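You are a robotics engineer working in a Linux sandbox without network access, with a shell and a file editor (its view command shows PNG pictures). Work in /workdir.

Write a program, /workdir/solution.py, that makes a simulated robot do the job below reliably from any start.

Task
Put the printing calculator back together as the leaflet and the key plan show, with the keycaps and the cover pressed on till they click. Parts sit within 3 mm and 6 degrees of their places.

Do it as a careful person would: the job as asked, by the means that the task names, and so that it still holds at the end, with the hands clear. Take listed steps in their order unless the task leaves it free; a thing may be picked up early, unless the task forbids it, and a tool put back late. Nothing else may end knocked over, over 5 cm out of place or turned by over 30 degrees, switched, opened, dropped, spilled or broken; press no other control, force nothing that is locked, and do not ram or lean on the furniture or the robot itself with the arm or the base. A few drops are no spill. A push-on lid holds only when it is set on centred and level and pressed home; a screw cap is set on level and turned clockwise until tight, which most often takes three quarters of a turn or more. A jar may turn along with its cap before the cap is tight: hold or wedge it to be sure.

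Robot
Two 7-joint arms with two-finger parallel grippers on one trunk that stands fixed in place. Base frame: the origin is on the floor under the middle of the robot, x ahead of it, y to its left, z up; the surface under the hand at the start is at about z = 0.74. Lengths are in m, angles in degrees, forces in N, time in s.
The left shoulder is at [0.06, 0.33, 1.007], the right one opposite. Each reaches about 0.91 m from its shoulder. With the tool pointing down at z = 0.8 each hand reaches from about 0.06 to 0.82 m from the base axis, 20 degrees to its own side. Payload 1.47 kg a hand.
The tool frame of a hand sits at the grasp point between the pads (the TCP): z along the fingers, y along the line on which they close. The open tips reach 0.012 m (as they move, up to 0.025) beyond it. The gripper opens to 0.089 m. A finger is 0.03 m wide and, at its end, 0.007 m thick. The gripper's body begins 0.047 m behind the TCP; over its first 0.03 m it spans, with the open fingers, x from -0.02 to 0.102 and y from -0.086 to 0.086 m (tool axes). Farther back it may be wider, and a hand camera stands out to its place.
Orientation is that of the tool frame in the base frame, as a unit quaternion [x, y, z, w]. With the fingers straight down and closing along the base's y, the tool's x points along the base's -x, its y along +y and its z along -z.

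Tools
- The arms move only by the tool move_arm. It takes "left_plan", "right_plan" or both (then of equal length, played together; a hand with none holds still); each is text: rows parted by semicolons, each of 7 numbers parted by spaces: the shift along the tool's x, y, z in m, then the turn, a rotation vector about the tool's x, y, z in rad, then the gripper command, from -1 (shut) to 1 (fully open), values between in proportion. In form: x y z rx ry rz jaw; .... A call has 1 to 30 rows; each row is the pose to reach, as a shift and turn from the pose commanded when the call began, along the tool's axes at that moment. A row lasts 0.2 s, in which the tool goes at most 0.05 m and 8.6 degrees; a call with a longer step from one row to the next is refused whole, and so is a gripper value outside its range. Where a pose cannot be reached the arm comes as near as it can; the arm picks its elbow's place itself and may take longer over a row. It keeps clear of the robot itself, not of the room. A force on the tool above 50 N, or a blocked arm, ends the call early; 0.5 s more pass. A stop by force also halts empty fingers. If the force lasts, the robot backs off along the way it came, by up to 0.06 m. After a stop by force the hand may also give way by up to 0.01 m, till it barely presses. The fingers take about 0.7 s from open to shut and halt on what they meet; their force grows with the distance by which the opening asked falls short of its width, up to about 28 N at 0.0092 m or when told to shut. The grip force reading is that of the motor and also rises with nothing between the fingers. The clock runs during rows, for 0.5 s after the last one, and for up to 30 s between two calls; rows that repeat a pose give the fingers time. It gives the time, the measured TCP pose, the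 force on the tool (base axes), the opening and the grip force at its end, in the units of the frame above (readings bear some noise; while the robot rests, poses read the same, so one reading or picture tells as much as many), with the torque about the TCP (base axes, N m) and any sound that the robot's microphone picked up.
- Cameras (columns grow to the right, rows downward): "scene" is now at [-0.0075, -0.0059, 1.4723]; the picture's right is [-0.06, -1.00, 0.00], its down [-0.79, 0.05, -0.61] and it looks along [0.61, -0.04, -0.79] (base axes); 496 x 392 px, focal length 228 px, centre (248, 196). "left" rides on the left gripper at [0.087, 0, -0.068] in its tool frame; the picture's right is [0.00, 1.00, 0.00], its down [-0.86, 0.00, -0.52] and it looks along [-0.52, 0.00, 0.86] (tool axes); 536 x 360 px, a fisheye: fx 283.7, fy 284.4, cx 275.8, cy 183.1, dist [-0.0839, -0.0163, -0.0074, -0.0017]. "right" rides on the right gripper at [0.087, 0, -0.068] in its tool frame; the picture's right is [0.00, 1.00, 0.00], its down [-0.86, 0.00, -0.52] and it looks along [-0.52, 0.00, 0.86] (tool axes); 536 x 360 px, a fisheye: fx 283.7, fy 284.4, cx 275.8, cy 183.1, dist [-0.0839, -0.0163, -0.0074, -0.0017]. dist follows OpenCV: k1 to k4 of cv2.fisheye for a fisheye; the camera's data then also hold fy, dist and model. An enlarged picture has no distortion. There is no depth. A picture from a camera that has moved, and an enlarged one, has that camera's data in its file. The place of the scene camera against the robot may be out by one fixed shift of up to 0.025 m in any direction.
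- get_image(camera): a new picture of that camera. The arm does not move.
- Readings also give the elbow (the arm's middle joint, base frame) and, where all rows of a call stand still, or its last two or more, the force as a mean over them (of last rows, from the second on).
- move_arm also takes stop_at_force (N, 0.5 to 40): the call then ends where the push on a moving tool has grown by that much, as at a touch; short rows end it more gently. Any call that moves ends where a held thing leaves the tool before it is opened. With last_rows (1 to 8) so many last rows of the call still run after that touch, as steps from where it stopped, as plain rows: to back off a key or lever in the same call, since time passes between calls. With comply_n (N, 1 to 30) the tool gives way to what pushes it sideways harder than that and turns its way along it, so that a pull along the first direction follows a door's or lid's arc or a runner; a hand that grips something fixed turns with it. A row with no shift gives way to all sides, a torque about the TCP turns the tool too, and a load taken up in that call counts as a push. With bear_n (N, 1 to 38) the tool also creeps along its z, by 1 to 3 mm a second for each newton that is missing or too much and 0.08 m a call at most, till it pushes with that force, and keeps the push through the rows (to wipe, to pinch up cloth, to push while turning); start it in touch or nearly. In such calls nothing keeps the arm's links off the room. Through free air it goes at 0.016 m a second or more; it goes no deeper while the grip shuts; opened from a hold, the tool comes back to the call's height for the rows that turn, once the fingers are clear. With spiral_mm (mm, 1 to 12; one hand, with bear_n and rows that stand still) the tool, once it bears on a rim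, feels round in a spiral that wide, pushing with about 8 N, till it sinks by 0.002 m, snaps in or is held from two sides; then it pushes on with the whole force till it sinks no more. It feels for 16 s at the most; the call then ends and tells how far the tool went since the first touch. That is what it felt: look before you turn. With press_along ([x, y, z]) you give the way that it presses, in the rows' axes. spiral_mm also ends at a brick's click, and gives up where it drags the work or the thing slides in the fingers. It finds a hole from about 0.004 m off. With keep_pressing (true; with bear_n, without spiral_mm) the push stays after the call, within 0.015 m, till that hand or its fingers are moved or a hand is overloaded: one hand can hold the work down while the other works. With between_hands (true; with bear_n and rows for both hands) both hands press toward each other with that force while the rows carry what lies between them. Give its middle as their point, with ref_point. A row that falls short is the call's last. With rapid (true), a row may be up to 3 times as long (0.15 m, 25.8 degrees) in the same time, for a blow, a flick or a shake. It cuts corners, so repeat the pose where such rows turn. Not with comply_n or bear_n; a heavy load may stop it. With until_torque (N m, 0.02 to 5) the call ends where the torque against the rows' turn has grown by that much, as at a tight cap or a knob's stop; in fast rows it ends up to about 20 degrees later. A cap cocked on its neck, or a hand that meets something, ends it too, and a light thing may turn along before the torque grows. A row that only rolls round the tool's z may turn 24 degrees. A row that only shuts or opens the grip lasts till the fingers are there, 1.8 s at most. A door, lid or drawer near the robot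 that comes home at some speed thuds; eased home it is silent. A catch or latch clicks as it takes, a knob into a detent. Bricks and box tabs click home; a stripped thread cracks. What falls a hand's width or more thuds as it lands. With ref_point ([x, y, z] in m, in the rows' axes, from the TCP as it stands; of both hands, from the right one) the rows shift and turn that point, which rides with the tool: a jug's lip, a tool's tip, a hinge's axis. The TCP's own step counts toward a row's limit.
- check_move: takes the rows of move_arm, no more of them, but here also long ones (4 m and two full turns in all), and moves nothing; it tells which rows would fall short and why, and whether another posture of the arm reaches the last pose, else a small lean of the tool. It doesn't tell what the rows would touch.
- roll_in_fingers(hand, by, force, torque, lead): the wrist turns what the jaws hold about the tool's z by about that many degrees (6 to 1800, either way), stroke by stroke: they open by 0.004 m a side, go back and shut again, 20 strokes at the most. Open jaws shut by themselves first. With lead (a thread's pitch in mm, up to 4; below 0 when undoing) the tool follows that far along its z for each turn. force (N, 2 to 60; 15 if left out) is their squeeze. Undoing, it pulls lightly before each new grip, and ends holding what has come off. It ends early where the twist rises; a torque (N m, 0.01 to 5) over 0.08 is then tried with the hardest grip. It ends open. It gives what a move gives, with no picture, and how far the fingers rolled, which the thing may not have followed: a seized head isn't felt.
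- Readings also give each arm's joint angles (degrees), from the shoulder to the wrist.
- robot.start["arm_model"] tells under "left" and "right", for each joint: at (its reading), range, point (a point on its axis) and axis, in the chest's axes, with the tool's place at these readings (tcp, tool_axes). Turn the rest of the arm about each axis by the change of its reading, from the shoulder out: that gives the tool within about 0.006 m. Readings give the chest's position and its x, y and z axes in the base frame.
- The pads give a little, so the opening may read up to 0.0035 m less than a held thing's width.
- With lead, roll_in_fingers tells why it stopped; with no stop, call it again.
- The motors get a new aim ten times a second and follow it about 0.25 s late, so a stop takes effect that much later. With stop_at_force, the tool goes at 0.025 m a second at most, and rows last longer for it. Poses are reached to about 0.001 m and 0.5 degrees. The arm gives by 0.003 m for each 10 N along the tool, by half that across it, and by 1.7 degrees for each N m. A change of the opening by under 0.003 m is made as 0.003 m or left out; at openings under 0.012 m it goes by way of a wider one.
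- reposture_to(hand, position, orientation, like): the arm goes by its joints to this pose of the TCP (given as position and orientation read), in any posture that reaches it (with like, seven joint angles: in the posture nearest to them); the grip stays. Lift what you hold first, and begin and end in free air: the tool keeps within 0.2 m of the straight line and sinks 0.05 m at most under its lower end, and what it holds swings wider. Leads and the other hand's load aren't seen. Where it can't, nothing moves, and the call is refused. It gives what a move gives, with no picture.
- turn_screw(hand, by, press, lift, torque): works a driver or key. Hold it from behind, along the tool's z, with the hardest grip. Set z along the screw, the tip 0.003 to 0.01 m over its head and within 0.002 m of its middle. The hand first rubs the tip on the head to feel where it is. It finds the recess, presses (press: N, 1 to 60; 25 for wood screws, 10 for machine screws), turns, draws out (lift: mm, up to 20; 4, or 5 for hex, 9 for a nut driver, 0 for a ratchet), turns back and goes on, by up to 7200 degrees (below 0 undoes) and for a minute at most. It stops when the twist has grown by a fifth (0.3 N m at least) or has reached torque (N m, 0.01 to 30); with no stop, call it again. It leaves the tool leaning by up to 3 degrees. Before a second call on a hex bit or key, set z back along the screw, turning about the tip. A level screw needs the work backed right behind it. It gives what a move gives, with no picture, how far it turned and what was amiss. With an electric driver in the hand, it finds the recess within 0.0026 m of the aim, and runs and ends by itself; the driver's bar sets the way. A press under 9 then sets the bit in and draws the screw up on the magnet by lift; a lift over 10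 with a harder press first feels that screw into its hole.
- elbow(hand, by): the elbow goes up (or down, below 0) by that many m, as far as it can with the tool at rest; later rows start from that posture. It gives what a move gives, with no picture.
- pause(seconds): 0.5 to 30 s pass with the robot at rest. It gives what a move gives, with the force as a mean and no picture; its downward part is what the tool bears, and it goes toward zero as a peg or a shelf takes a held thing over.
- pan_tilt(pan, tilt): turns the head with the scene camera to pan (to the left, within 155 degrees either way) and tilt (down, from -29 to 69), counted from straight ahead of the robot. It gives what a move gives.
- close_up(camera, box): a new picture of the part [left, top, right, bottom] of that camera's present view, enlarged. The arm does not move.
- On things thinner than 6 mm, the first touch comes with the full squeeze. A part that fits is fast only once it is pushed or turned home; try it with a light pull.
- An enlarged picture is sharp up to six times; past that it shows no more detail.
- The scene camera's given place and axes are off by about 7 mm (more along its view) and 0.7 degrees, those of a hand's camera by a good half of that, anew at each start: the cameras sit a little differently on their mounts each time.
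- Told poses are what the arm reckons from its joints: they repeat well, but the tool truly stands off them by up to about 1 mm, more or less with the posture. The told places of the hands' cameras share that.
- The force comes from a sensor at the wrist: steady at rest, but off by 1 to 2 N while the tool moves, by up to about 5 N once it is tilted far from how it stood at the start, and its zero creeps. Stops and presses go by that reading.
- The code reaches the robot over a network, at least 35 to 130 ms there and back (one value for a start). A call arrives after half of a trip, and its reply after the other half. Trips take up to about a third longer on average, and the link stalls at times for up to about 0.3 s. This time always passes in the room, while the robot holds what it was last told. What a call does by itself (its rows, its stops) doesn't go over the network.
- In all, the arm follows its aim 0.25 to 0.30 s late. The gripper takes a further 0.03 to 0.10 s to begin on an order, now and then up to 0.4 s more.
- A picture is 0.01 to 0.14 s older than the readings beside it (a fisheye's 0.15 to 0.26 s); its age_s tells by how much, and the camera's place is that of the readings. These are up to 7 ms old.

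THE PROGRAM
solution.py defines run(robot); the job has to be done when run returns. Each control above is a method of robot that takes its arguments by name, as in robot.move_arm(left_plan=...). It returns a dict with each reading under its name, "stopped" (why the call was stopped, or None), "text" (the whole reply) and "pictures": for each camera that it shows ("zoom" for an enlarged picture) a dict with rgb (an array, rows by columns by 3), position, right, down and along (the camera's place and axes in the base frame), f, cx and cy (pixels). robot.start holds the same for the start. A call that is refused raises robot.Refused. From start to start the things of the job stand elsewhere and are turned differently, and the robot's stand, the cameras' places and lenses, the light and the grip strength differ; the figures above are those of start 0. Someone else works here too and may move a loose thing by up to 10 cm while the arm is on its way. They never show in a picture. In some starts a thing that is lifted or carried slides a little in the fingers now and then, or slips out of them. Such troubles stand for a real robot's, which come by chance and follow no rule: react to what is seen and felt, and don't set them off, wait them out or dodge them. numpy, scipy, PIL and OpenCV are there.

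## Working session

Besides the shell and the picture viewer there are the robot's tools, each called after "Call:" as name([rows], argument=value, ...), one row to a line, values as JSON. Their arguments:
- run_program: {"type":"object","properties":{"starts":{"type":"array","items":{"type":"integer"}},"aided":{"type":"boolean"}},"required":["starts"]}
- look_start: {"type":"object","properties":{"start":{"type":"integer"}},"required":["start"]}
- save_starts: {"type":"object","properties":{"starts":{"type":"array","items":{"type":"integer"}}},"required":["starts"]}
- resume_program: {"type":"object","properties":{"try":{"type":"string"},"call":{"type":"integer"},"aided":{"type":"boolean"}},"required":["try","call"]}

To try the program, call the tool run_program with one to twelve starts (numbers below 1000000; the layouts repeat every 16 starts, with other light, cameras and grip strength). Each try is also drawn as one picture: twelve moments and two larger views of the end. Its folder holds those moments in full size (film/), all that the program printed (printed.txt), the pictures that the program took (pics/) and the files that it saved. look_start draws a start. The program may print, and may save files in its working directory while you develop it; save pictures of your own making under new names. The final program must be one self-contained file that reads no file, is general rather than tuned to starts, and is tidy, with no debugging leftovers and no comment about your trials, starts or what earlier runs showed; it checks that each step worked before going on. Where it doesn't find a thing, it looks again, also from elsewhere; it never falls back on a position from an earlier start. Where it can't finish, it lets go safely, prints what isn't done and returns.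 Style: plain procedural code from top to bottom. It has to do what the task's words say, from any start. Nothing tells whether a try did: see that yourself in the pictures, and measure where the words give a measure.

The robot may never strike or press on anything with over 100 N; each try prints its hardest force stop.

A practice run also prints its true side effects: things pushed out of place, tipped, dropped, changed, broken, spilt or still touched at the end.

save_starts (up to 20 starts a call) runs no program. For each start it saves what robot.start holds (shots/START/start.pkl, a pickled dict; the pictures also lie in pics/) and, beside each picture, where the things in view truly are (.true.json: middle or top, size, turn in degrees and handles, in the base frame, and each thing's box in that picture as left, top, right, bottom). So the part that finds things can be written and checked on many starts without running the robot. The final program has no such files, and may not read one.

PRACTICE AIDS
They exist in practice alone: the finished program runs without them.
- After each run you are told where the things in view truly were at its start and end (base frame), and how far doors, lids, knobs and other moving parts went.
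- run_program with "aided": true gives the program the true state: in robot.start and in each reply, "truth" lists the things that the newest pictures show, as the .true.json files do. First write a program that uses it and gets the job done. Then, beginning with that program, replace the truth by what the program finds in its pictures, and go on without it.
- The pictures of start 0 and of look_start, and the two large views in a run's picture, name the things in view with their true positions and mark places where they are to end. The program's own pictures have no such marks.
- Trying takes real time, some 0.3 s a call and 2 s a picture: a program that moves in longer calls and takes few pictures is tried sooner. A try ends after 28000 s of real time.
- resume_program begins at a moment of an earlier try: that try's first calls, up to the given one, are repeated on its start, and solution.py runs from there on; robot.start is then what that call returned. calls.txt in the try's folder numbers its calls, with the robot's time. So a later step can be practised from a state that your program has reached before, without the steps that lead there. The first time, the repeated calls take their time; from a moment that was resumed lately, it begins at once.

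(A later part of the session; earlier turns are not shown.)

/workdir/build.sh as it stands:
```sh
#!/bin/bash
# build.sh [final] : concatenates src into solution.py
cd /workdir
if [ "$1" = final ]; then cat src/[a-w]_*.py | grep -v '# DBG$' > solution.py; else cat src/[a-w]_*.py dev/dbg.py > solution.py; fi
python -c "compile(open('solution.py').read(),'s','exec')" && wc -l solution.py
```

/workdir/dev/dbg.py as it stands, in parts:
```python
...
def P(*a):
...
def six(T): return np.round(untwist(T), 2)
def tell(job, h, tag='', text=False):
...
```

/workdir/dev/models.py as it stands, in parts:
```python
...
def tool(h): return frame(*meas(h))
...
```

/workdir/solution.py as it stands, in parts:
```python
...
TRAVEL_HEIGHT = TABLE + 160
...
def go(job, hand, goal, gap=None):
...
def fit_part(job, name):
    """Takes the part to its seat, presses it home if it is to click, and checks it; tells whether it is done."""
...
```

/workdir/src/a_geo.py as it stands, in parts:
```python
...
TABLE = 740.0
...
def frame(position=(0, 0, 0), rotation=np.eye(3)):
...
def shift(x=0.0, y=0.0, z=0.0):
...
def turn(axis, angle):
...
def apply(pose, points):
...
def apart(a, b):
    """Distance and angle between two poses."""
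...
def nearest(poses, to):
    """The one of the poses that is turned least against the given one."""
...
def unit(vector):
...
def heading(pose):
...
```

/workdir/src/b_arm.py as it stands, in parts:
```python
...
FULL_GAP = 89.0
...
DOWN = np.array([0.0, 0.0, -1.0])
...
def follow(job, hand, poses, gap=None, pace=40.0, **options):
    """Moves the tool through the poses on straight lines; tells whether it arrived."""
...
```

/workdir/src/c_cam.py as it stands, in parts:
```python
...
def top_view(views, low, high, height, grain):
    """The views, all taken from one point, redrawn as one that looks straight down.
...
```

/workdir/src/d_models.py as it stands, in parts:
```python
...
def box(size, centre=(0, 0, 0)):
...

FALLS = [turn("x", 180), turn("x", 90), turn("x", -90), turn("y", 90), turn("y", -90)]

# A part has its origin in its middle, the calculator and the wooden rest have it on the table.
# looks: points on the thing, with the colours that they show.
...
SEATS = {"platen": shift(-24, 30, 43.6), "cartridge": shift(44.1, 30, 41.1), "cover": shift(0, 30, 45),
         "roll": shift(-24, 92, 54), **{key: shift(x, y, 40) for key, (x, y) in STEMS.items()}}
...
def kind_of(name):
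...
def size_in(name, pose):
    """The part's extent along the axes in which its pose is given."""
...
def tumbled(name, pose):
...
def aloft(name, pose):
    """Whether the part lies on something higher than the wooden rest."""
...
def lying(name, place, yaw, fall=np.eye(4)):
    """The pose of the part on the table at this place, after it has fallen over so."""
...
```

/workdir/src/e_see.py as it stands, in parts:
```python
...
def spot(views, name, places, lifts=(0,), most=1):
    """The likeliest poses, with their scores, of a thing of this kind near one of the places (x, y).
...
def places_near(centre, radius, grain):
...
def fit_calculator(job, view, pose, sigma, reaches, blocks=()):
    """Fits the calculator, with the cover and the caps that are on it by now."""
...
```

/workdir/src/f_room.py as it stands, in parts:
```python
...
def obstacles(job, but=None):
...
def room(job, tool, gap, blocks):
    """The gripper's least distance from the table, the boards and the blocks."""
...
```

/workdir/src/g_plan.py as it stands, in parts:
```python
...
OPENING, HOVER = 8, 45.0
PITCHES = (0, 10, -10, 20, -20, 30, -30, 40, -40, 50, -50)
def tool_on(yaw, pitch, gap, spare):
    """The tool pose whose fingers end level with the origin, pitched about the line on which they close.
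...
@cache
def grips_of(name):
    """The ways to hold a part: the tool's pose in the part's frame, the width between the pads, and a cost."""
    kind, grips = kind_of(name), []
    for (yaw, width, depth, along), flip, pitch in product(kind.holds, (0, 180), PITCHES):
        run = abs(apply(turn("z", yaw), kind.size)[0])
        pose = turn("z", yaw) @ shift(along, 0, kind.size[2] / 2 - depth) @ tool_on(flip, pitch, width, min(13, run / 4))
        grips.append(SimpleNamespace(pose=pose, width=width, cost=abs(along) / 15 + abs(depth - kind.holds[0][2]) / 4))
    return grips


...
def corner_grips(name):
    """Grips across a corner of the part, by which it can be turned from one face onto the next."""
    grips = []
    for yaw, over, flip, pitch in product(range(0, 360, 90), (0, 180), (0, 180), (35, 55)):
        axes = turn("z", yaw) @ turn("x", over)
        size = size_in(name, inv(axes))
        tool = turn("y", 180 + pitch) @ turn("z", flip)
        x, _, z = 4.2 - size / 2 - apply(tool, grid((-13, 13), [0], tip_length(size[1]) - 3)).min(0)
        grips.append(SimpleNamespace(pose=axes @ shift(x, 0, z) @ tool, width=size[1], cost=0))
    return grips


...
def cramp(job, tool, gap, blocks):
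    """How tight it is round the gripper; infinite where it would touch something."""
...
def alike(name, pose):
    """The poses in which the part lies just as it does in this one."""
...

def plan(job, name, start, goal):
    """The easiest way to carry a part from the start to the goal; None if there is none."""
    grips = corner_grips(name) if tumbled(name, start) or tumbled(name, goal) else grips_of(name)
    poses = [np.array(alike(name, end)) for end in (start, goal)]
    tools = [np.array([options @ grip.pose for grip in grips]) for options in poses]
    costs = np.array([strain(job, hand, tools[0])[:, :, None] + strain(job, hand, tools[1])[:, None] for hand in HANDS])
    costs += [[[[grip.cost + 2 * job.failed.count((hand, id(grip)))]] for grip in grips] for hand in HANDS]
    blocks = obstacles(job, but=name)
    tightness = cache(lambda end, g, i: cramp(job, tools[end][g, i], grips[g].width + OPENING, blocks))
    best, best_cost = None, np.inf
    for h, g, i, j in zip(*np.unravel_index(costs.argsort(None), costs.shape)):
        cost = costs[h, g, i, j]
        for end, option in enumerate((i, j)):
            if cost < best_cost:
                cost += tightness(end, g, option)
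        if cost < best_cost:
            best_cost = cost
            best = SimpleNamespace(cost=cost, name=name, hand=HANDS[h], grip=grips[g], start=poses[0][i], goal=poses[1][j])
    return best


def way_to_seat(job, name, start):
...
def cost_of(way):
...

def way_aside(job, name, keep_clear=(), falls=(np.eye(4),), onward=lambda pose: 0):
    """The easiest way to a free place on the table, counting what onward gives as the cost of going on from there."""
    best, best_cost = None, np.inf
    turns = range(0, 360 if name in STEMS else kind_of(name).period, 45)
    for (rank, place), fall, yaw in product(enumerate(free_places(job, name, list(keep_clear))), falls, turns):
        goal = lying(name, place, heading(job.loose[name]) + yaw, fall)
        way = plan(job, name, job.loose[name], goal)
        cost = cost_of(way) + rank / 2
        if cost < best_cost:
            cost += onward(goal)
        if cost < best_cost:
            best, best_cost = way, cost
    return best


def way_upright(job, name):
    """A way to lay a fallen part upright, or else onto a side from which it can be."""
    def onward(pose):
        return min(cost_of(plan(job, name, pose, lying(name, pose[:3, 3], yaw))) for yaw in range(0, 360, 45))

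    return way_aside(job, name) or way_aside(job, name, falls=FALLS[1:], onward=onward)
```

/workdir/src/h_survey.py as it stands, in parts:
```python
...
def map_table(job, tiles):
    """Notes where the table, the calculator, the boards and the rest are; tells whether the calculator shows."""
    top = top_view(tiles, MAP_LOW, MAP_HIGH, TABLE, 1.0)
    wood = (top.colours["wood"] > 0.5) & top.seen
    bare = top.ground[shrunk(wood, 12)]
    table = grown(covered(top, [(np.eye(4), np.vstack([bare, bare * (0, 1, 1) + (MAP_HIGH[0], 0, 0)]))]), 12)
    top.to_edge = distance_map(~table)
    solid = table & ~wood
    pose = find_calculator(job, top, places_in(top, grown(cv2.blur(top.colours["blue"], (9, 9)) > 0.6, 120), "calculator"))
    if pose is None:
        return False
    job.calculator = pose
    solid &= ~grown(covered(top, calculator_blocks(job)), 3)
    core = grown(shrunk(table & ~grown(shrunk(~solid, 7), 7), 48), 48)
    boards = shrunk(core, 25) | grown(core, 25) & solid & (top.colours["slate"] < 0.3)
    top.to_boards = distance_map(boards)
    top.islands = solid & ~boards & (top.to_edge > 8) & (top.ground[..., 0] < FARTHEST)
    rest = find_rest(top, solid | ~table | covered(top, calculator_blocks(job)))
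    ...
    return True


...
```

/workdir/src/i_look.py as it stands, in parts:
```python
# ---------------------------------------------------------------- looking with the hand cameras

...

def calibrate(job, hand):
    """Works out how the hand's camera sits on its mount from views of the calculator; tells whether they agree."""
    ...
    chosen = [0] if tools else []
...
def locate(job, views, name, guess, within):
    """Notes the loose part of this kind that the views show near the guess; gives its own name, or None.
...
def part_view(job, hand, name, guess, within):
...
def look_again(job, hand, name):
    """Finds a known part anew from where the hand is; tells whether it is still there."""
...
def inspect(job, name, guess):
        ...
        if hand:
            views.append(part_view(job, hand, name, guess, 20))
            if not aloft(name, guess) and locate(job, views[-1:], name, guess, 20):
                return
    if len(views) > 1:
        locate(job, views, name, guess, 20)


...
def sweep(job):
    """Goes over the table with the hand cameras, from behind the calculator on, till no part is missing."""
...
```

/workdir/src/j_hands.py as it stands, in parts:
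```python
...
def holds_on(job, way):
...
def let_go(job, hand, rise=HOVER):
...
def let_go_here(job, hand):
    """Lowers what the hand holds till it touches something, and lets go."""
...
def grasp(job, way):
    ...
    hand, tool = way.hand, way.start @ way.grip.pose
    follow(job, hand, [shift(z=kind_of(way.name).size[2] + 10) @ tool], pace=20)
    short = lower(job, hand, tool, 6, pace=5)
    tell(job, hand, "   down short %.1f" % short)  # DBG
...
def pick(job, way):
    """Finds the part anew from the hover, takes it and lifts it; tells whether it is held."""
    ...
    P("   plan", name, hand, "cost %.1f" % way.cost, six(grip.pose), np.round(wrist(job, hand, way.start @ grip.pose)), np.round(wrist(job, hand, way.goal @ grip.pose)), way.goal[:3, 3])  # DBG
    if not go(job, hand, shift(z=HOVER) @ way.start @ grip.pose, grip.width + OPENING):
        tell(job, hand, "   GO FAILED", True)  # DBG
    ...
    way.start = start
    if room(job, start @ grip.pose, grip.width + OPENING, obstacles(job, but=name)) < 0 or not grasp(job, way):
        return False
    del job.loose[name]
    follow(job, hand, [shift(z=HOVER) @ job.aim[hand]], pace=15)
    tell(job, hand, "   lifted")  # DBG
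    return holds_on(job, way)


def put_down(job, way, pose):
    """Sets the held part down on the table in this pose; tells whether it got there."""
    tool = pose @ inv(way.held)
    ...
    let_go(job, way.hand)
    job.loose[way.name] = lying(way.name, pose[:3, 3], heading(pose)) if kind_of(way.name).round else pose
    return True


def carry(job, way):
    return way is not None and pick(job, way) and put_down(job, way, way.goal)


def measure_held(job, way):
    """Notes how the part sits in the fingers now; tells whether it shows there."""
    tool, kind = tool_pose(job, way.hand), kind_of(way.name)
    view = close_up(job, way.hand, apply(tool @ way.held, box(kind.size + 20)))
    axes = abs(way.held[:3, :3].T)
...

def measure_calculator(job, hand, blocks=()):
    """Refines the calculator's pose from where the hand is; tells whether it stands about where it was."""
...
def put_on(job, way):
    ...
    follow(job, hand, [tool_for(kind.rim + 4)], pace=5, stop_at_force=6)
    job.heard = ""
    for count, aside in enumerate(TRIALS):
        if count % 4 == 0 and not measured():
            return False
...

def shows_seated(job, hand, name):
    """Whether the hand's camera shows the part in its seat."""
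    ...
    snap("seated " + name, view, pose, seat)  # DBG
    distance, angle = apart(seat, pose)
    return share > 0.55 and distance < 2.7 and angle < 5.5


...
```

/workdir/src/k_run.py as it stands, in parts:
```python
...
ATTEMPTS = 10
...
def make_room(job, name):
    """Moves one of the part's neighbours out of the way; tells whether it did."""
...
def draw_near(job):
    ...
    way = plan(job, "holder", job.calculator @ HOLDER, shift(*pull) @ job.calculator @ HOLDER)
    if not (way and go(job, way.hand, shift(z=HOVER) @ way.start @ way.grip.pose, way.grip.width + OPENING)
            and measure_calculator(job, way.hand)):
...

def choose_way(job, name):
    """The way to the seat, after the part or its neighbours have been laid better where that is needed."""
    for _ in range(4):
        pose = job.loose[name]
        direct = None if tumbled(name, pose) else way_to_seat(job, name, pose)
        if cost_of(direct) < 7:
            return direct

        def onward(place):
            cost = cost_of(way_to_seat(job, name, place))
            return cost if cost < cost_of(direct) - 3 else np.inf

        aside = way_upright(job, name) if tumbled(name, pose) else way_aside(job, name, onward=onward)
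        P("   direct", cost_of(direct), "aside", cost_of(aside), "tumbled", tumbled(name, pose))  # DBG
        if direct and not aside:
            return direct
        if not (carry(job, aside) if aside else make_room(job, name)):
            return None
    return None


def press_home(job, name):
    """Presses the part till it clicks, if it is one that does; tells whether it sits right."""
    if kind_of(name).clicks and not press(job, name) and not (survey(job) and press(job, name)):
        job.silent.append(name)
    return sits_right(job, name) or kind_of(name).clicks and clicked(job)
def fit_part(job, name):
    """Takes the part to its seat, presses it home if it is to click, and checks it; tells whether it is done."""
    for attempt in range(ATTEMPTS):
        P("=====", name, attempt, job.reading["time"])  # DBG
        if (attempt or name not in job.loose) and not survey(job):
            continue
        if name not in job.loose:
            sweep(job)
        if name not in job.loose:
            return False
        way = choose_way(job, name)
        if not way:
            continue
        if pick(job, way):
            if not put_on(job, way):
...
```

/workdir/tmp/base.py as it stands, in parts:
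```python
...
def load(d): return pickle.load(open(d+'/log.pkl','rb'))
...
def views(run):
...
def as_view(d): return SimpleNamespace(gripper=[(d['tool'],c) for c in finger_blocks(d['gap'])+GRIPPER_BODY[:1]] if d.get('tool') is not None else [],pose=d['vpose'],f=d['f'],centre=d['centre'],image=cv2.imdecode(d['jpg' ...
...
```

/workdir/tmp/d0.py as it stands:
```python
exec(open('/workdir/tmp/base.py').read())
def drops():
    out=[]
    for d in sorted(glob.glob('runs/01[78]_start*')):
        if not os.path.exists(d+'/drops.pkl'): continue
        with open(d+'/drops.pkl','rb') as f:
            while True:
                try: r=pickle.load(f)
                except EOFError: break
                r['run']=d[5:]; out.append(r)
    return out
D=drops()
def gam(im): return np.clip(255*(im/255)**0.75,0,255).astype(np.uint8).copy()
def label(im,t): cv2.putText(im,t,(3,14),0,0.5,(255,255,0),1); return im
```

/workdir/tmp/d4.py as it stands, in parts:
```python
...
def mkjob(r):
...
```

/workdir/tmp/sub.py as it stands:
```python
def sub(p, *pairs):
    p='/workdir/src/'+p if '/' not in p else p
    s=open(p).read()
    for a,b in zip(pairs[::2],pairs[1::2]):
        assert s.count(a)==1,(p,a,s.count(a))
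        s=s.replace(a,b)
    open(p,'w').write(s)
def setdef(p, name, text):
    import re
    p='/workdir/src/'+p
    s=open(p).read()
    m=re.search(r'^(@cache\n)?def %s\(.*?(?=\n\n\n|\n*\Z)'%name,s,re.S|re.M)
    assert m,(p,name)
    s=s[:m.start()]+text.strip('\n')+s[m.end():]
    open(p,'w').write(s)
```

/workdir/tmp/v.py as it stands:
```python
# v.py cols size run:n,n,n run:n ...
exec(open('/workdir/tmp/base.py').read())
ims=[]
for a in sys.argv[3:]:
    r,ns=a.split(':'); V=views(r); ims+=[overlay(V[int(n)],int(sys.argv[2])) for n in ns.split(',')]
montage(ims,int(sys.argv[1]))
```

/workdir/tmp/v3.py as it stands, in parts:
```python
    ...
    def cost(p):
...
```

```bash
cd /workdir && cat > tmp/e1.py <<'E'
exec(open('/workdir/tmp/sub.py').read())
sub('g_plan.py',
'''    """The ways to hold a part: the tool's pose in the part's frame, the width between the pads, and a cost."""''',
'''    """The ways to hold a part that stands upright."""''',
'''@cache
def grips_of(name):''','''def grip_at(pose, width, cost=0.0, opening=OPENING):
    """A way to hold a part: the tool's pose in the part's frame, the width between the pads, and their gap before."""
    return SimpleNamespace(pose=pose, width=width, cost=cost, gap=width + opening)


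@cache
def grips_of(name):''',
'grips.append(SimpleNamespace(pose=pose, width=width, cost=abs(along) / 15 + abs(depth - kind.holds[0][2]) / 4))',
'grips.append(grip_at(pose, width, abs(along) / 15 + abs(depth - kind.holds[0][2]) / 4))',
'''        grips.append(SimpleNamespace(pose=axes @ shift(x, 0, z) @ tool, width=size[1], cost=0))
    return grips
''','''        if size[1] + OPENING < FULL_GAP and not (kind_of(name).round and yaw % 180):
            grips.append(grip_at(axes @ shift(x, 0, z) @ tool, size[1]))
    return grips


@cache
def tight_grips(name, face):
    """Grips from this face with just the tips or corners of the pads, for a part that lies between other things."""
    grips = []
    for yaw, depth, along, flip, pitch in product((0, 90), (9, 6.5, 4.5), (0, -5, 5), (0, 180), PITCHES):
        axes = inv(FACES_UP[face]) @ turn("z", yaw)
        size = size_in(name, inv(axes))
        pose = axes @ shift(along, 0, size[2] / 2 - depth) @ tool_on(flip, pitch, size[1], 0)
        grips += [grip_at(pose, size[1], (9 - depth) / 1.5 + abs(along) / 10 + (OPENING - opening) / 4, opening)
                  for opening in (OPENING, 4)]
    return grips
''',
'def plan(job, name, start, goal):','def plan(job, name, start, goal, grips=None):',
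'    grips = corner_grips(name) if tumbled(name, start) or tumbled(name, goal) else grips_of(name)',
'    grips = grips or (corner_grips(name) if tumbled(name, start) or tumbled(name, goal) else grips_of(name))',
'grips[g].width + OPENING','grips[g].gap',
'def way_aside(job, name, keep_clear=(), falls=(np.eye(4),), onward=lambda pose: 0):','def way_aside(job, name, keep_clear=(), falls=FACES_UP[:1], onward=lambda pose: 0, grips=None):',
'way = plan(job, name, job.loose[name], goal)','way = plan(job, name, job.loose[name], goal, grips)',
'''way_aside(job, name, falls=FALLS[1:], onward=onward)
''','''way_aside(job, name, falls=FALLS[1:], onward=onward)


def way_out(job, name):
    """A way to lift a small part from between other things and to lay it on the table with the same face up."""
    start, blocks = job.loose[name], obstacles(job, but=name)
    face = np.argmax([fall[2, :3] @ start[2, :3] for fall in FACES_UP])
    grips = [grip for grip in tight_grips(name, face) if cramp(job, start @ grip.pose, grip.gap, blocks) < np.inf]
    grips = sorted(grips, key=lambda grip: grip.cost)[:150]
    return way_aside(job, name, falls=[FACES_UP[face]], grips=grips) if grips else None
''')
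sub('d_models.py','''turn("y", 90), turn("y", -90)]
''','''turn("y", 90), turn("y", -90)]
FACES_UP = [np.eye(4)] + FALLS
''')
sub('j_hands.py','''way.start @ grip.pose, grip.width + OPENING):''','way.start @ grip.pose, grip.gap):','start @ grip.pose, grip.width + OPENING, obstacles','start @ grip.pose, grip.gap, obstacles')
sub('k_run.py','way.grip.width + OPENING','way.grip.gap')
E
python tmp/e1.py; cat > tmp/d8.py <<'E'
exec(open('/workdir/tmp/d4.py').read().split("if __name__")[0])
RES={**pickle.load(open('tmp/res_odd.pkl','rb')),**pickle.load(open('tmp/res_even.pkl','rb'))}
def lean(t): return np.degrees(np.arccos(min(1,-t[2,2])))
def desc(job,w):
    if not w: return 'None'
    t=w.start@w.grip.pose
    return '%s cost %.1f gc %.1f lean %.0f room %.1f open %d'%(w.hand[0],w.cost,w.grip.cost,lean(t),room(job,t,w.grip.gap,obstacles(job,but=w.name)),w.grip.gap-w.grip.width)
sel=list(map(int,sys.argv[1].split(','))) if sys.argv[1][0].isdigit() else [i for i in sorted(RES) if i%2==(sys.argv[1]=='odd')]
for i in sel:
    r=D[i]; name,p=RES[i]
    job=pickle.load(open('runs/%s/job.pkl'%r['run'],'rb')); job.map.to_boards=job.map.to_boards.astype(np.float32); job.map.to_edge=job.map.to_edge.astype(np.float32)
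    job.calculator=r['calculator']; job.fitted=r['fitted']; job.loose=dict(r['loose']); job.loose[name]=p
    t0=time.time()
    a=way_upright(job,name) if tumbled(name,p) else way_to_seat(job,name,p); t1=time.time()
    b=way_out(job,name) if kind_of(name).falls is FALLS else None
    print(i,name,apply(inv(job.calculator),p[:3,3]).round(),'up %.2f'%p[2,2],'|',desc(job,a),'%.0fs |'%(t1-t0),desc(job,b),'%.0fs'%(time.time()-t1),flush=True)
E
(timeout 560 python tmp/d8.py odd > tmp/o1.txt 2>&1 &) ; timeout 560 python tmp/d8.py even > tmp/o2.txt 2>&1; sleep 60; cat tmp/o1.txt tmp/o2.txt | sort -n
```

```text
0 8 [ 12. -37.  39.] up -0.99 | None 1s | r cost 7.4 gc 1.7 lean 23 room 1.5 open 8 2s
1 8 [ 13. -49.  38.] up -1.00 | None 1s | r cost 4.0 gc 1.0 lean 10 room 2.4 open 4 2s
2 4 [-143.   -4.    7.] up 1.00 | l cost 0.6 gc 0.0 lean 2 room 4.1 open 8 0s | r cost 1.2 gc 0.0 lean 2 room 5.1 open 8 2s
3 8 [-19. -61.  40.] up -0.06 | None 1s | r cost 6.1 gc 1.7 lean 23 room 2.3 open 8 2s
4 roll [ 99. 173.  25.] up 1.00 | r cost 1.3 gc 0.0 lean 0 room 7.0 open 8 0s | None 0s
5 7 [-135.  -10.    9.] up 0.00 | l cost 13.6 gc 0.0 lean 55 room 1.9 open 8 0s | l cost 0.0 gc 0.0 lean 0 room 9.1 open 8 2s
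6 7 [-12.  53.  68.] up -0.01 | r cost 9.7 gc 0.0 lean 34 room 1.1 open 8 3s | r cost 0.4 gc 0.0 lean 2 room 8.2 open 8 1s
7 cartridge [-38.  54.  48.] up -0.86 | None 1s | r cost 5.3 gc 0.0 lean 41 room 7.4 open 8 2s
10 8 [10.  2. 38.] up 1.00 | l cost 7.9 gc 1.4 lean 22 room 1.1 open 8 0s | r cost 5.3 gc 3.2 lean 2 room 0.7 open 4 2s
11 6 [-184.    9.    9.] up 0.03 | l cost 9.8 gc 0.0 lean 33 room 1.8 open 8 4s | l cost 0.4 gc 0.0 lean 2 room 8.0 open 8 2s
12 6 [ 11. -58.  40.] up 0.02 | None 1s | r cost 5.6 gc 1.7 lean 11 room 1.4 open 8 2s
15 cartridge [41. 30. 47.] up -0.90 | r cost 10.7 gc 0.0 lean 17 room 1.8 open 8 4s | r cost 3.4 gc 0.5 lean 25 room 4.7 open 7 2s
16 cover [-9. 26. 53.] up 0.95 | r cost 2.5 gc 0.0 lean 19 room 5.3 open 8 0s | None 0s
17 7 [-43. -65.  41.] up 0.23 | None 1s | r cost 5.9 gc 3.0 lean 3 room 1.4 open 8 2s
19 8 [-177.  -28.    9.] up 0.01 | l cost 13.9 gc 0.0 lean 34 room 1.4 open 8 0s | l cost 0.2 gc 0.0 lean 2 room 8.3 open 8 2s
20 8 [-46. -71.  41.] up 0.25 | None 1s | l cost 4.1 gc 1.0 lean 14 room 0.9 open 4 2s
21 8 [-151.  -29.    8.] up -1.00 | l cost 13.2 gc 0.0 lean 33 room 2.2 open 8 5s | l cost 0.3 gc 0.0 lean 2 room 5.4 open 8 2s
23 cartridge [117. -25.  18.] up 0.04 | None 1s | r cost 2.9 gc 0.5 lean 3 room 3.4 open 8 2s
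25 7 [-47.  -9.  41.] up 0.19 | None 1s | l cost 2.6 gc 0.5 lean 2 room 2.4 open 8 2s
30 cartridge [-32.   2.  43.] up -0.03 | None 1s | r cost 2.8 gc 0.0 lean 8 room 7.2 open 8 2s
31 cover [16. 17. 62.] up 0.96 | r cost 2.4 gc 0.0 lean 17 room 14.9 open 8 0s | None 0s
33 cover [-31.  21.  56.] up 0.98 | r cost 2.0 gc 0.0 lean 5 room 16.5 open 8 0s | None 0s
34 7 [-134.  -46.   10.] up -0.01 | l cost 14.4 gc 0.0 lean 36 room 1.4 open 8 0s | l cost 0.1 gc 0.0 lean 1 room 8.6 open 8 2s
35 7 [ 40. -87.  55.] up 0.05 | r cost 14.3 gc 0.0 lean 32 room 2.3 open 8 0s | l cost 0.9 gc 0.0 lean 3 room 8.2 open 8 1s
36 7 [-30. -22.  41.] up 1.00 | r cost 1.6 gc 0.0 lean 2 room 2.4 open 8 0s | l cost 1.5 gc 0.0 lean 2 room 2.4 open 8 2s
37 7 [-193.  -79.   12.] up 0.05 | r cost 14.4 gc 0.0 lean 32 room 1.1 open 8 0s | r cost 0.6 gc 0.0 lean 3 room 3.4 open 8 2s
38 7 [ 51. -48.  53.] up -1.00 | l cost 14.1 gc 0.0 lean 32 room 2.2 open 8 7s | l cost 0.5 gc 0.0 lean 3 room 4.8 open 8 1s
39 7 [-97. -85.   9.] up 0.00 | None 1s | r cost 4.7 gc 0.5 lean 10 room 0.9 open 8 2s
40 4 [-131.   38.    8.] up -1.00 | None 1s | r cost 1.2 gc 0.0 lean 1 room 5.6 open 8 2s
41 4 [-76. -71.  39.] up 0.01 | r cost 15.8 gc 0.0 lean 34 room 0.7 open 8 0s | l cost 2.1 gc 0.0 lean 9 room 6.7 open 8 2s
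42 4 [-17. -91.  39.] up 0.00 | l cost 14.7 gc 0.0 lean 55 room 0.5 open 8 1s | r cost 6.4 gc 3.5 lean 1 room 0.5 open 8 2s
43 4 [  28. -161.    9.] up 0.02 | None 1s | l cost 0.8 gc 0.0 lean 1 room 5.4 open 8 2s
```

```bash
cd /workdir && cat > tmp/d9.py <<'E'
exec(open('/workdir/tmp/d4.py').read().split("if __name__")[0])
for i in (0,4,7,8,9,10,16,17,24,25,31,33,34,43):
    r=D[i]; job=mkjob(r); v=as_view(r['scene']); c=r['calculator'][:2,3]
    top=top_view([v],c-200,c+200,TABLE,1.0)
    s=spot([top],'calculator',places_near(c,50,5))
    pose,share=fit_calculator(job,top,job.calculator,(10,10,10,0.7,0.7,3),(7,4,2,1,0.6))
    wrong=[fit_calculator(job,top,job.calculator@shift(*d),(10,10,10,0.7,0.7,3),(7,4,2,1,0.6))[1] for d in [(27,0,0),(0,27,0),(-27,0,0),(0,-27,0),(14,14,0),(50,30,0)]]
    w=as_view(r['wide'][0]); ws=fit_calculator(job,w,job.calculator,(3, 3, 2, 0.3, 0.3, 1), (4, 2, 1, 0.6, 0.4))[1]
    print(i,r['name'],'spot',s and (round(float(s[0][0]),2),six(inv(job.calculator)@s[0][1])),'share %.2f'%share,six(inv(job.calculator)@pose),np.array(wrong),'hand %.2f'%ws)
E
timeout 300 python tmp/d9.py
```

```text
0 8 spot (0.48, array([ 5.  ,  0.02, -0.29,  0.07,  0.12, -0.71])) share 1.00 [ 0.24 -0.51  0.51 -0.07  0.11  0.03] [0.6  0.56 0.58 0.56 0.2  0.2 ] hand 0.82
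4 roll spot (0.45, array([ 5.  ,  0.19, -0.16,  0.05,  0.04,  1.2 ])) share 0.99 [ 0.19 -0.44  0.16 -0.01  0.01 -0.04] [0.56 0.51 0.58 0.51 0.16 0.18] hand 0.81
7 cartridge spot (0.65, array([ 5.  ,  0.02,  0.07, -0.03,  0.16, -0.72])) share 0.96 [-0.72 -0.33  0.27  0.03  0.13  0.37] [0.56 0.54 0.56 0.61 0.27 0.22] hand 0.74
8 cover spot (0.16, array([ 5.  , -0.01, -0.02,  0.04,  0.13, -1.11])) share 0.96 [ 0.2  -0.31  0.2   0.07  0.1  -0.01] [0.56 0.54 0.58 0.63 0.22 0.19] hand 0.74
9 7 spot (0.16, array([ 5.  , -0.01,  0.06,  0.07,  0.09, -1.1 ])) share 0.95 [ 0.26 -0.15  0.29  0.12  0.06  0.02] [0.55 0.54 0.58 0.61 0.27 0.17] hand 0.73
10 8 spot (0.16, array([ 5.  , -0.01,  0.21,  0.08,  0.08, -1.08])) share 0.95 [ 0.15 -0.05  0.5   0.13  0.04  0.04] [0.56 0.54 0.56 0.6  0.24 0.22] hand 0.71
16 cover spot (0.5, array([ 5.  ,  0.21, -0.24, -0.02,  0.03,  1.4 ])) share 0.89 [-0.22 -0.34  0.17  0.01  0.14 -0.01] [0.5  0.55 0.52 0.61 0.24 0.13] hand 0.57
17 7 spot (0.45, array([ 0.  , -0.  ,  0.02,  0.01,  0.01, -1.92])) share 0.88 [ 0.02 -0.2   0.38  0.04  0.09  0.01] [0.51 0.54 0.51 0.61 0.23 0.15] hand 0.60
24 cover spot (0.5, array([ 5.  ,  0.2 , -0.18, -0.02,  0.03,  1.29])) share 0.91 [-0.28  0.36 -0.6   0.02  0.3   0.16] [0.53 0.56 0.53 0.61 0.23 0.17] hand 0.67
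25 7 spot (0.52, array([4.78, 5.21, 0.22, 0.  , 0.03, 1.5 ])) share 0.88 [-0.99  1.93 -0.19  0.11  0.31  0.38] [0.53 0.55 0.5  0.56 0.21 0.24] hand 0.68
31 cover spot (0.2, array([-0.  ,  0.  , -0.4 ,  0.23,  0.07,  1.37])) share 0.58 [ 0.06 -0.56 -0.5   0.35  0.11 -0.17] [0.32 0.38 0.32 0.44 0.17 0.11] hand 0.69
33 cover spot (0.53, array([ 5.  ,  0.06,  0.04,  0.25,  0.19, -0.32])) share 0.90 [-0.8  -1.37  0.24  0.14  0.22  0.11] [0.53 0.55 0.54 0.53 0.21 0.19] hand 0.62
34 7 spot (0.51, array([ 5.  ,  0.05,  0.45,  0.19,  0.18, -0.36])) share 0.89 [-0.09 -0.01  0.76  0.09  0.22  0.1 ] [0.53 0.53 0.52 0.55 0.2  0.18] hand 0.56
43 1 spot (0.46, array([ 4.99, -0.37,  0.04,  0.01,  0.15,  0.68])) share 0.98 [-1.79 -1.07 -0.16 -0.03  0.03  0.36] [0.62 0.46 0.6  0.47 0.23 0.14] hand 0.85
```

```bash
cd /workdir && cat > tmp/e1.py <<'E'
exec(open('/workdir/tmp/sub.py').read())
sub('h_survey.py','''    if pose is None:
        return False
''','''    if pose is None and job.map is not None:
        pose, share = fit_calculator(job, top, job.calculator, (3, 3, 3, 0.7, 0.7, 1), (3, 2, 1, 0.6))
        pose = pose if share > 0.4 else None
    if pose is None:
        return False
''')
sub('g_plan.py','''        grips += [grip_at(pose, size[1], (9 - depth) / 1.5 + abs(along) / 10 + (OPENING - opening) / 4, opening)
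                  for opening in (OPENING, 4)]
    return grips
''','''        grips += [grip_at(pose, size[1], (9 - depth) / 1.5 + abs(along) / 10 + (OPENING - opening) / 4, opening)
                  for opening in (OPENING, 4)]
    return grips
''',
'''    start, blocks = job.loose[name], obstacles(job, but=name)
    face =''','''    if kind_of(name).size.max() > 40:
        return None
    start, blocks = job.loose[name], obstacles(job, but=name)
    face =''')
s=open('/workdir/src/j_hands.py').read()
i=s.index('def measure_calculator'); j=s.index('# ------',i)
mc=s[i:j]
open('/workdir/src/j_hands.py','w').write(s[:i]+s[j:])
sub('i_look.py','def calibrate(job, hand):',mc+'def calibrate(job, hand):',
'''            views.append(part_view(job, hand, name, guess, 20))
            if not aloft(name, guess) and locate(job, views[-1:], name, guess, 20):
                return
''','''            views.append(part_view(job, hand, name, guess, 20))
            if aloft(name, guess):
                measure_calculator(job, hand, [(guess, box(kind_of(name).size))])
            elif locate(job, views[-1:], name, guess, 20):
                return
''')
sub('j_hands.py','''    follow(job, hand, [shift(z=kind_of(way.name).size[2] + 10) @ tool], pace=20)
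''','''    along_pads = unit(np.cross(np.cross(DOWN, tool[:3, 1]), tool[:3, 1]))
    follow(job, hand, [shift(*along_pads * min(kind_of(way.name).size[2] + 10, HOVER)) @ tool], pace=20)
''',
'''    job.loose[way.name] = lying(way.name, pose[:3, 3], heading(pose)) if kind_of(way.name).round else pose
    return True
''','''    job.loose[way.name] = frame(pose[:3, 3]) @ turn("z", heading(pose)) if kind_of(way.name).round else pose
    return look_again(job, way.hand, way.name)
''','''"""Sets the held part down on the table in this pose; tells whether it got there."""''','''"""Sets the held part down in this pose; tells whether it then shows there."""''')
setdef('k_run.py','choose_way','''
def choose_way(job, name):
    """The way to the seat, after the part or its neighbours have been laid better where that is needed."""
    for _ in range(6):
        pose = job.loose[name]
        direct = None if tumbled(name, pose) else way_to_seat(job, name, pose)
        if cost_of(direct) < 7:
            return direct

        def onward(place):
            cost = cost_of(way_to_seat(job, name, place))
            return cost if cost < cost_of(direct) - 3 else np.inf

        if tumbled(name, pose):
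            aside = aloft(name, pose) and way_out(job, name) or way_upright(job, name)
        else:
            aside = way_aside(job, name, onward=onward)
        P("   direct", cost_of(direct), "aside", cost_of(aside), "tumbled", tumbled(name, pose))  # DBG
        if direct and not aside:
            return direct
        aside = aside or way_out(job, name)
        if not (carry(job, aside) if aside else make_room(job, name)):
            return None
    return None
''')
sub('k_run.py','''        if name not in job.loose:
            sweep(job)
''','''        for search in (search_calculator, sweep):
            if name not in job.loose:
                search(job)
''')
E
python tmp/e1.py; grep -n "failed" src/*.py
```

```text
src/g_plan.py:90:    costs += [[[[grip.cost + 2 * job.failed.count((hand, id(grip)))]] for grip in grips] for hand in HANDS]
src/k_run.py:10:                          map=None, calculator=np.eye(4), rest=None, loose={}, fitted=[], failed=[], silent=[])
src/k_run.py:154:        job.failed.append((way.hand, id(way.grip)))
```

```bash
cd /workdir && cat > tmp/e1.py <<'E'
exec(open('/workdir/tmp/sub.py').read())
setdef('j_hands.py','carry','''
def carry(job, way):
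    """Moves a part the given way, if there is one; tells whether it got there."""
    done = way is not None and pick(job, way) and put_down(job, way, way.goal)
    if way and not done:
        job.failed.append((way.hand, id(way.grip)))
    return done
''')
sub('j_hands.py','''    follow(job, hand, [shift(z=HOVER) @ job.aim[hand]], pace=15)
    tell(job, hand, "   lifted")  # DBG
    return holds_on(job, way)
''','''    lifted = follow(job, hand, [shift(z=HOVER) @ job.aim[hand]], pace=15, stop_at_force=12)
    tell(job, hand, "   lifted", not lifted)  # DBG
    if not lifted:
        let_go_here(job, hand) if holds_on(job, way) else let_go(job, hand)
    return lifted and holds_on(job, way)
''',
'''def shows_seated(job, hand, name):''','''def in_seat(job, name, pose):
    seat = job.calculator @ SEATS[name]
    distance, angle = apart(seat, nearest(alike(name, pose), seat))
    return distance < 2.7 and angle < 5.5


def shows_seated(job, hand, name):''',
'''    distance, angle = apart(seat, pose)
    return share > 0.55 and distance < 2.7 and angle < 5.5
''','''    return share > 0.55 and in_seat(job, name, pose)
''')
sub('k_run.py','''    for attempt in range(ATTEMPTS):
        P("=====", name''','''    job.heard = ""
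    for attempt in range(ATTEMPTS):
        P("=====", name''',
'''        way = choose_way(job, name)
        if not way:
            continue
''','''        if in_seat(job, name, job.loose[name]):
            del job.loose[name]
            if press_home(job, name):
                return True
            continue
        way = choose_way(job, name)
        if not way:
            continue
''')
E
python tmp/e1.py; sed -n '/^def pick/,/^def put_down/p' src/j_hands.py
```

```text
def pick(job, way):
    """Finds the part anew from the hover, takes it and lifts it; tells whether it is held."""
    name, hand, grip = way.name, way.hand, way.grip
    P("   plan", name, hand, "cost %.1f" % way.cost, six(grip.pose), np.round(wrist(job, hand, way.start @ grip.pose)), np.round(wrist(job, hand, way.goal @ grip.pose)), way.goal[:3, 3])  # DBG
    if not go(job, hand, shift(z=HOVER) @ way.start @ grip.pose, grip.gap):
        tell(job, hand, "   GO FAILED", True)  # DBG
        return False
    if not look_again(job, hand, name):
        return False
    start = nearest(alike(name, job.loose[name]), way.start)
    if apart(start, way.start)[1] > 20:
        return False
    way.start = start
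    if room(job, start @ grip.pose, grip.gap, obstacles(job, but=name)) < 0 or not grasp(job, way):
        return False
    del job.loose[name]
    lifted = follow(job, hand, [shift(z=HOVER) @ job.aim[hand]], pace=15, stop_at_force=12)
    tell(job, hand, "   lifted", not lifted)  # DBG
    if not lifted:
        let_go_here(job, hand) if holds_on(job, way) else let_go(job, hand)
    return lifted and holds_on(job, way)


def put_down(job, way, pose):
```

```bash
cd /workdir && cat > tmp/e1.py <<'E'
exec(open('/workdir/tmp/sub.py').read())
sub('j_hands.py','''    lifted = follow(job, hand, [shift(z=HOVER) @ job.aim[hand]], pace=15, stop_at_force=12)
    tell(job, hand, "   lifted", not lifted)  # DBG
    if not lifted:
        let_go_here(job, hand) if holds_on(job, way) else let_go(job, hand)
    return lifted and holds_on(job, way)
''','''    follow(job, hand, [shift(z=HOVER) @ job.aim[hand]], pace=15, stop_at_force=12)
    tell(job, hand, "   lifted", job.reading["stopped"])  # DBG
    if job.reading["stopped"]:
        let_go(job, hand)
    return holds_on(job, way)
''')
E
python tmp/e1.py
cat > dev/x21.py <<'E'

# test of the recovery: some parts are let fall on purpose on their way to the seat
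_put_on, _begin = put_on, begin
DROP = []
RNG = [None]
def begin(robot):
    rng = RNG[0] = np.random.default_rng(int(robot.start['pictures']['scene']['rgb'].astype(int).sum()))
    names = list(SEATS)
    DROP[:] = list(rng.choice(names[:4], BIG, replace=False)) + list(rng.choice(names[4:], SMALL, replace=False))
    P('DROPS', DROP)
    return _begin(robot)
def put_on(job, way):
    if way.name in DROP:
        DROP.remove(way.name); rng = RNG[0]
        tool = way.goal @ inv(way.held)
        goal = shift(*np.r_[rng.uniform(-40, 40, 2), 0]) @ tool @ turn('z', rng.uniform(-30, 30)) @ turn('y', rng.uniform(-10, 10))
        goal[2, 3] = TRAVEL_HEIGHT - rng.choice([0, 30, 50])
        go(job, way.hand, goal)
        follow(job, way.hand, [], FULL_GAP); job.robot.pause(seconds=1); follow(job, way.hand, [], 0)
        P('DROPPED', way.name)
    return _put_on(job, way)
def assemble(job):
    for name in SEATS:
        if fit_part(job, name): job.fitted.append(name)
        else:
            P('GAVE UP', name)
            return
BIG, SMALL = 1, 3
E
./build.sh && cat dev/x21.py >> solution.py && python -m pyflakes solution.py 2>/dev/null | head; cat tmp/log.sh
```

```text
1714 solution.py
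#!/bin/bash
# log.sh run 'from-regex' lines : compact log
awk -v a="$2" '$0~a{f=1} f' /workdir/runs/$1/out.txt | sed -z 's/\n *\[#\([0-9]*\)[^]]*\]/ #\1/g' | sed -E 's/ +/ /g; s/\[ /[/g; s/(snap|thud|click)+/\1/' | grep -v '^ AT' | cut -c1-${4:-170} | head -$3
```

Call:
run_program(starts=[44,45])

```text
start 44: the program ran to its end; ended at 1061 s after 739 calls; force stops 0; side effects: none; picture: runs/018_start44/film.png
truly, at the start (base frame, m): printing calculator middle [0.593, -0.074, 0.765], turned -91.0 degrees; platen roller middle [0.772, -0.051, 0.748], turned -92.0 degrees; ink cartridge middle [0.675, -0.261, 0.751], turned -43.0 degrees; tally roll middle [0.755, -0.237, 0.764], turned 131.0 degrees; number keycap middle [0.712, 0.228, 0.747], turned -179.0 degrees; number keycap middle [0.656, 0.216, 0.747], turned -51.0 degrees; number keycap middle [0.689, 0.044, 0.747], turned 46.0 degrees; number keycap middle [0.599, 0.23, 0.747], turned -154.0 degrees; number keycap middle [0.612, 0.156, 0.747], turned 156.0 degrees; number keycap middle [0.532, 0.128, 0.747], turned 2.0 degrees; number keycap middle [0.508, 0.067, 0.747], turned 3.0 degrees; number keycap middle [0.423, 0.288, 0.747], turned 25.0 degrees; number keycap middle [0.439, 0.125, 0.747], turned 151.0 degrees; number keycap middle [0.724, 0.091, 0.747], turned -101.0 degrees; number keycap middle [0.448, 0.078, 0.747], turned -68.0 degrees; number keycap middle [0.593, 0.062, 0.747], turned -126.0 degrees
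truly, at the end (base frame, m): printing calculator middle [0.593, -0.074, 0.765], turned -91.0 degrees; platen roller middle [0.624, -0.052, 0.784], turned -91.0 degrees; ink cartridge middle [0.623, -0.118, 0.781], turned 89.0 degrees; tally roll middle [0.686, -0.052, 0.794], turned 89.0 degrees; number keycap middle [0.712, 0.228, 0.747], turned -179.0 degrees; number keycap middle [0.656, 0.216, 0.747], turned -51.0 degrees; number keycap middle [0.689, 0.044, 0.747], turned 46.0 degrees; number keycap middle [0.573, -0.042, 0.78], turned -91.0 degrees; number keycap middle [0.612, 0.156, 0.747], turned 156.0 degrees; number keycap middle [0.573, -0.015, 0.78], turned -91.0 degrees; number keycap middle [0.508, 0.067, 0.747], turned 3.0 degrees; number keycap middle [0.423, 0.288, 0.747], turned 25.0 degrees; number keycap middle [0.587, -0.069, 0.779], turned -89.0 degrees; number keycap middle [0.724, 0.091, 0.747], turned -101.0 degrees; number keycap middle [0.448, 0.078, 0.747], turned -68.0 degrees; number keycap middle [0.593, 0.062, 0.747], turned -126.0 degrees
Not fitted: 9, 4, 5, 6, 1, 2, 3, 0, 00, .

start 45: the program ran to its end; ended at 503 s after 369 calls; force stops 0; side effects: none; picture: runs/018_start45/film.png
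truly, at the start (base frame, m): printing calculator middle [0.455, -0.059, 0.765], turned 70.0 degrees; platen roller middle [0.35, -0.253, 0.748], turned 10.0 degrees; ink cartridge middle [0.679, -0.246, 0.751], turned -86.0 degrees; tally roll middle [0.428, -0.529, 0.764], turned 160.0 degrees; number keycap middle [0.381, 0.198, 0.747], turned -160.0 degrees; number keycap middle [0.427, 0.15, 0.747], turned -47.0 degrees; number keycap middle [0.558, 0.087, 0.747], turned 179.0 degrees; number keycap middle [0.334, 0.228, 0.747], turned 0.0 degrees; number keycap middle [0.461, 0.198, 0.747], turned -120.0 degrees; number keycap middle [0.663, -0.027, 0.747], turned -14.0 degrees; number keycap middle [0.326, 0.147, 0.747], turned -90.0 degrees; number keycap middle [0.502, 0.185, 0.747], turned -136.0 degrees; number keycap middle [0.626, 0.233, 0.747], turned -141.0 degrees; number keycap middle [0.459, 0.111, 0.747], turned 106.0 degrees; number keycap middle [0.561, 0.155, 0.747], turned 79.0 degrees; number keycap middle [0.55, 0.222, 0.747], turned -67.0 degrees
truly, at the end (base frame, m): printing calculator middle [0.455, -0.059, 0.765], turned 70.0 degrees; platen roller middle [0.418, -0.07, 0.784], turned 70.0 degrees; ink cartridge middle [0.128, 0.107, 0.059], turned 76.0 degrees; tally roll middle [0.428, -0.529, 0.764], turned 160.0 degrees; number keycap middle [0.381, 0.198, 0.747], turned -160.0 degrees; number keycap middle [0.427, 0.15, 0.747], turned -47.0 degrees; number keycap middle [0.558, 0.087, 0.747], turned 179.0 degrees; number keycap middle [0.334, 0.228, 0.747], turned 0.0 degrees; number keycap middle [0.461, 0.198, 0.747], turned -120.0 degrees; number keycap middle [0.663, -0.027, 0.747], turned -14.0 degrees; number keycap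 middle [0.326, 0.147, 0.747], turned -90.0 degrees; number keycap middle [0.502, 0.185, 0.747], turned -136.0 degrees; number keycap middle [0.626, 0.233, 0.747], turned -141.0 degrees; number keycap middle [0.459, 0.111, 0.747], turned 106.0 degrees; number keycap middle [0.561, 0.155, 0.747], turned 79.0 degrees; number keycap middle [0.55, 0.222, 0.747], turned -67.0 degrees
Not fitted: cartridge, cover, roll, 7, 8, 9, 4, 5, 6, 1, 2, 3, 0, 00, .
```

```bash
cd /workdir && grep -n "DROP\|=====\|GAVE" runs/018_start44/out.txt | tr '\n' ';'; echo; tmp/log.sh 018_start44 'DROPPED 9' 60 200
```

```text
1:DROPS ['cover', '9', '5', '3'];109:===== platen 0 215.5;147:===== cartridge 0 298.7;172:===== cover 0 352.0;180:DROPPED cover;185:===== cover 1 381.6;233:===== roll 0 466.6;255:===== 7 0 495.8;282:===== 8 0 549.9;308:===== 9 0 590.2;317:DROPPED 9;322:===== 9 1 620.7;345:===== 9 2 661.0;366:===== 9 3 710.0;387:===== 9 4 756.6;408:===== 9 5 804.0;429:===== 9 6 852.3;450:===== 9 7 901.5;471:===== 9 8 947.7;492:===== 9 9 996.1;513:GAVE UP 9;
DROPPED 9
 arrived l t 620.7 err [0.03 0.4 -0.18] 0.19 F [-0.6, -0.4, 0.4] gap 0.0 q 
 put down l t 620.7 err [0.03 0.4 -0.18] 0.19 F [-0.6, -0.4, 0.4] gap 0.0 q 
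 FAILED 9
===== 9 1 620.7
 calculator found 0.9350104821802935
 rest 0.7036442756652832
survey: kept ['3', '00', '2', '6', '5', '0', '.', '4', '1'] leads [] #86
 on calculator cap [(0.59, [-4.0, -13.0, 42.0]), (0.32, [67.0, -49.0, 42.0])] #87
 calc share 0.87 change [0.02 0.63 -0.43 0.09 -0.03 -0.03] #88
 calc share 0.95 change [0.01 -0.11 -0.09 -0.08 -0.02 0.01] #89
 calc share 0.88 change [0.01 0.06 0.01 0.01 -0.01 0.01] #90
 calc share 0.83 change [-0.27 -0.16 0.45 0.12 0.03 -0.01] #91
 spotted 0.5464086756110191
 located cap 4 share 0.84 [586.56 -67.44 779.1 0.95 -93.44 0.99] off [5.68 0.52 -3.4 ] up [1. -0. -0.06] #92 #93 #94 #95
 read 00 0.33 facing [0.12 -0.47 -0.04 0.48]
 direct inf aside inf tumbled True
===== 9 2 661.0
 calculator found 0.939203354297694
 rest 0.7107234001159668
survey: kept ['3', '00', '2', '6', '5', '0', '.', '1', '4'] leads [('9', [587.0, -67.0])] #96
 calc share 0.87 change [-0.3 0.5 -0.6 0.08 -0.02 -0.04] #97
 calc share 0.92 change [0.62 -0.35 0.15 -0.08 -0. 0.03] #98
 calc share 0.87 change [-0.36 0.09 0.17 0.03 -0.02 0.02] #99
 calc share 0.82 change [0.05 0.06 -0.03 0.13 0. -0.02] #100
 spotted 0.5281399451196194
 located 9 4 share 0.83 [586.26 -67.44 779.17 -0.56 -92.44 1.5 ] off [-0.31 -0. 0.07] up [1. -0.02 -0.04] #101 #102 #103 #104
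 read 5 0.29 facing [0.07 -0.47 -0.02 0.49]
 direct inf aside inf tumbled True
===== 9 3 710.0
 calculator found 0.9371069182389937
 rest 0.7048099040985107
survey: kept ['3', '2', '00', '6', '5', '0', '.', '4', '1'] leads [('9', [586.0, -67.0])] #105
 calc share 0.87 change [0.01 0.35 -0.47 0.08 -0.01 -0.03] #106
 calc share 0.93 change [-0.19 0.11 -0.05 -0.07 -0.02 0.02] #107
 calc share 0.88 change [0.18 0.18 -0.08 0.03 -0.01 0.02] #108
 calc share 0.83 change [-0.06 -0.08 0.55 0.12 0.01 -0.02] #109
 spotted 0.5294467397034168
 located 9 4 share 0.88 [586.74 -67.39 779. 1.57 -92.19 0.63] off [0.48 0.06 -0.17] up [1. 0.01 -0.04] #110 #111 #112 #113
 read . 0.38 facing [0.06 -0.48 -0.03 0.49]
 direct inf aside inf tumbled True
===== 9 4 756.6
 calculator found 0.9412997903563941
 rest 0.7054955363273621
survey: kept ['3', '2', '00', '6', '5', '0', '.', '4', '1'] leads [('9', [587.0, -67.0])] #114
 calc share 0.88 change [0.02 0.4 -0.36 0.08 -0.02 -0.02] #115
 calc share 0.94 change [-0.09 -0.14 0.06 -0.07 -0.02 0.01] #116
 calc share 0.86 change [-0.03 0.29 -0.28 0.03 -0. 0.01] #117
 calc share 0.83 change [-0.16 -0.35 0.3 0.14 0.01 -0.02] #118
 spotted 0.5377448312938213
 located 9 4 share 0.88 [586.52 -67.45 779.13 -0.89 88.56 0.5 ] off [-0.22 -0.07 0.13] up [-1. -0. 0.03] #119 #120 #121 #122
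 read 8 0.36 facing [0.05 -0.49 -0.04 0.48]
 direct inf aside inf tumbled True
===== 9 5 804.0
 calculator found 0.9371069182389937
 rest 0.7096060514450073
survey: kept ['3', '2', '00', '6', '5', '0', '.', '4', '1'] leads [('9', [587.0, -67.0])] #123
 calc share 0.87 change [-0.21 0.46 -0.42 0.07 -0.01 -0.01] #124
 calc share 0.93 change [0.38 -0.37 0.01 -0.07 -0.02 -0.02] #125
 calc share 0.87 change [-0.32 0.3 0.13 0.02 -0.02 0.05] #126
```

```bash
cd /workdir && python tmp/v.py 4 380 018_start44:92,93,94,95
```

```text
(no output)
```

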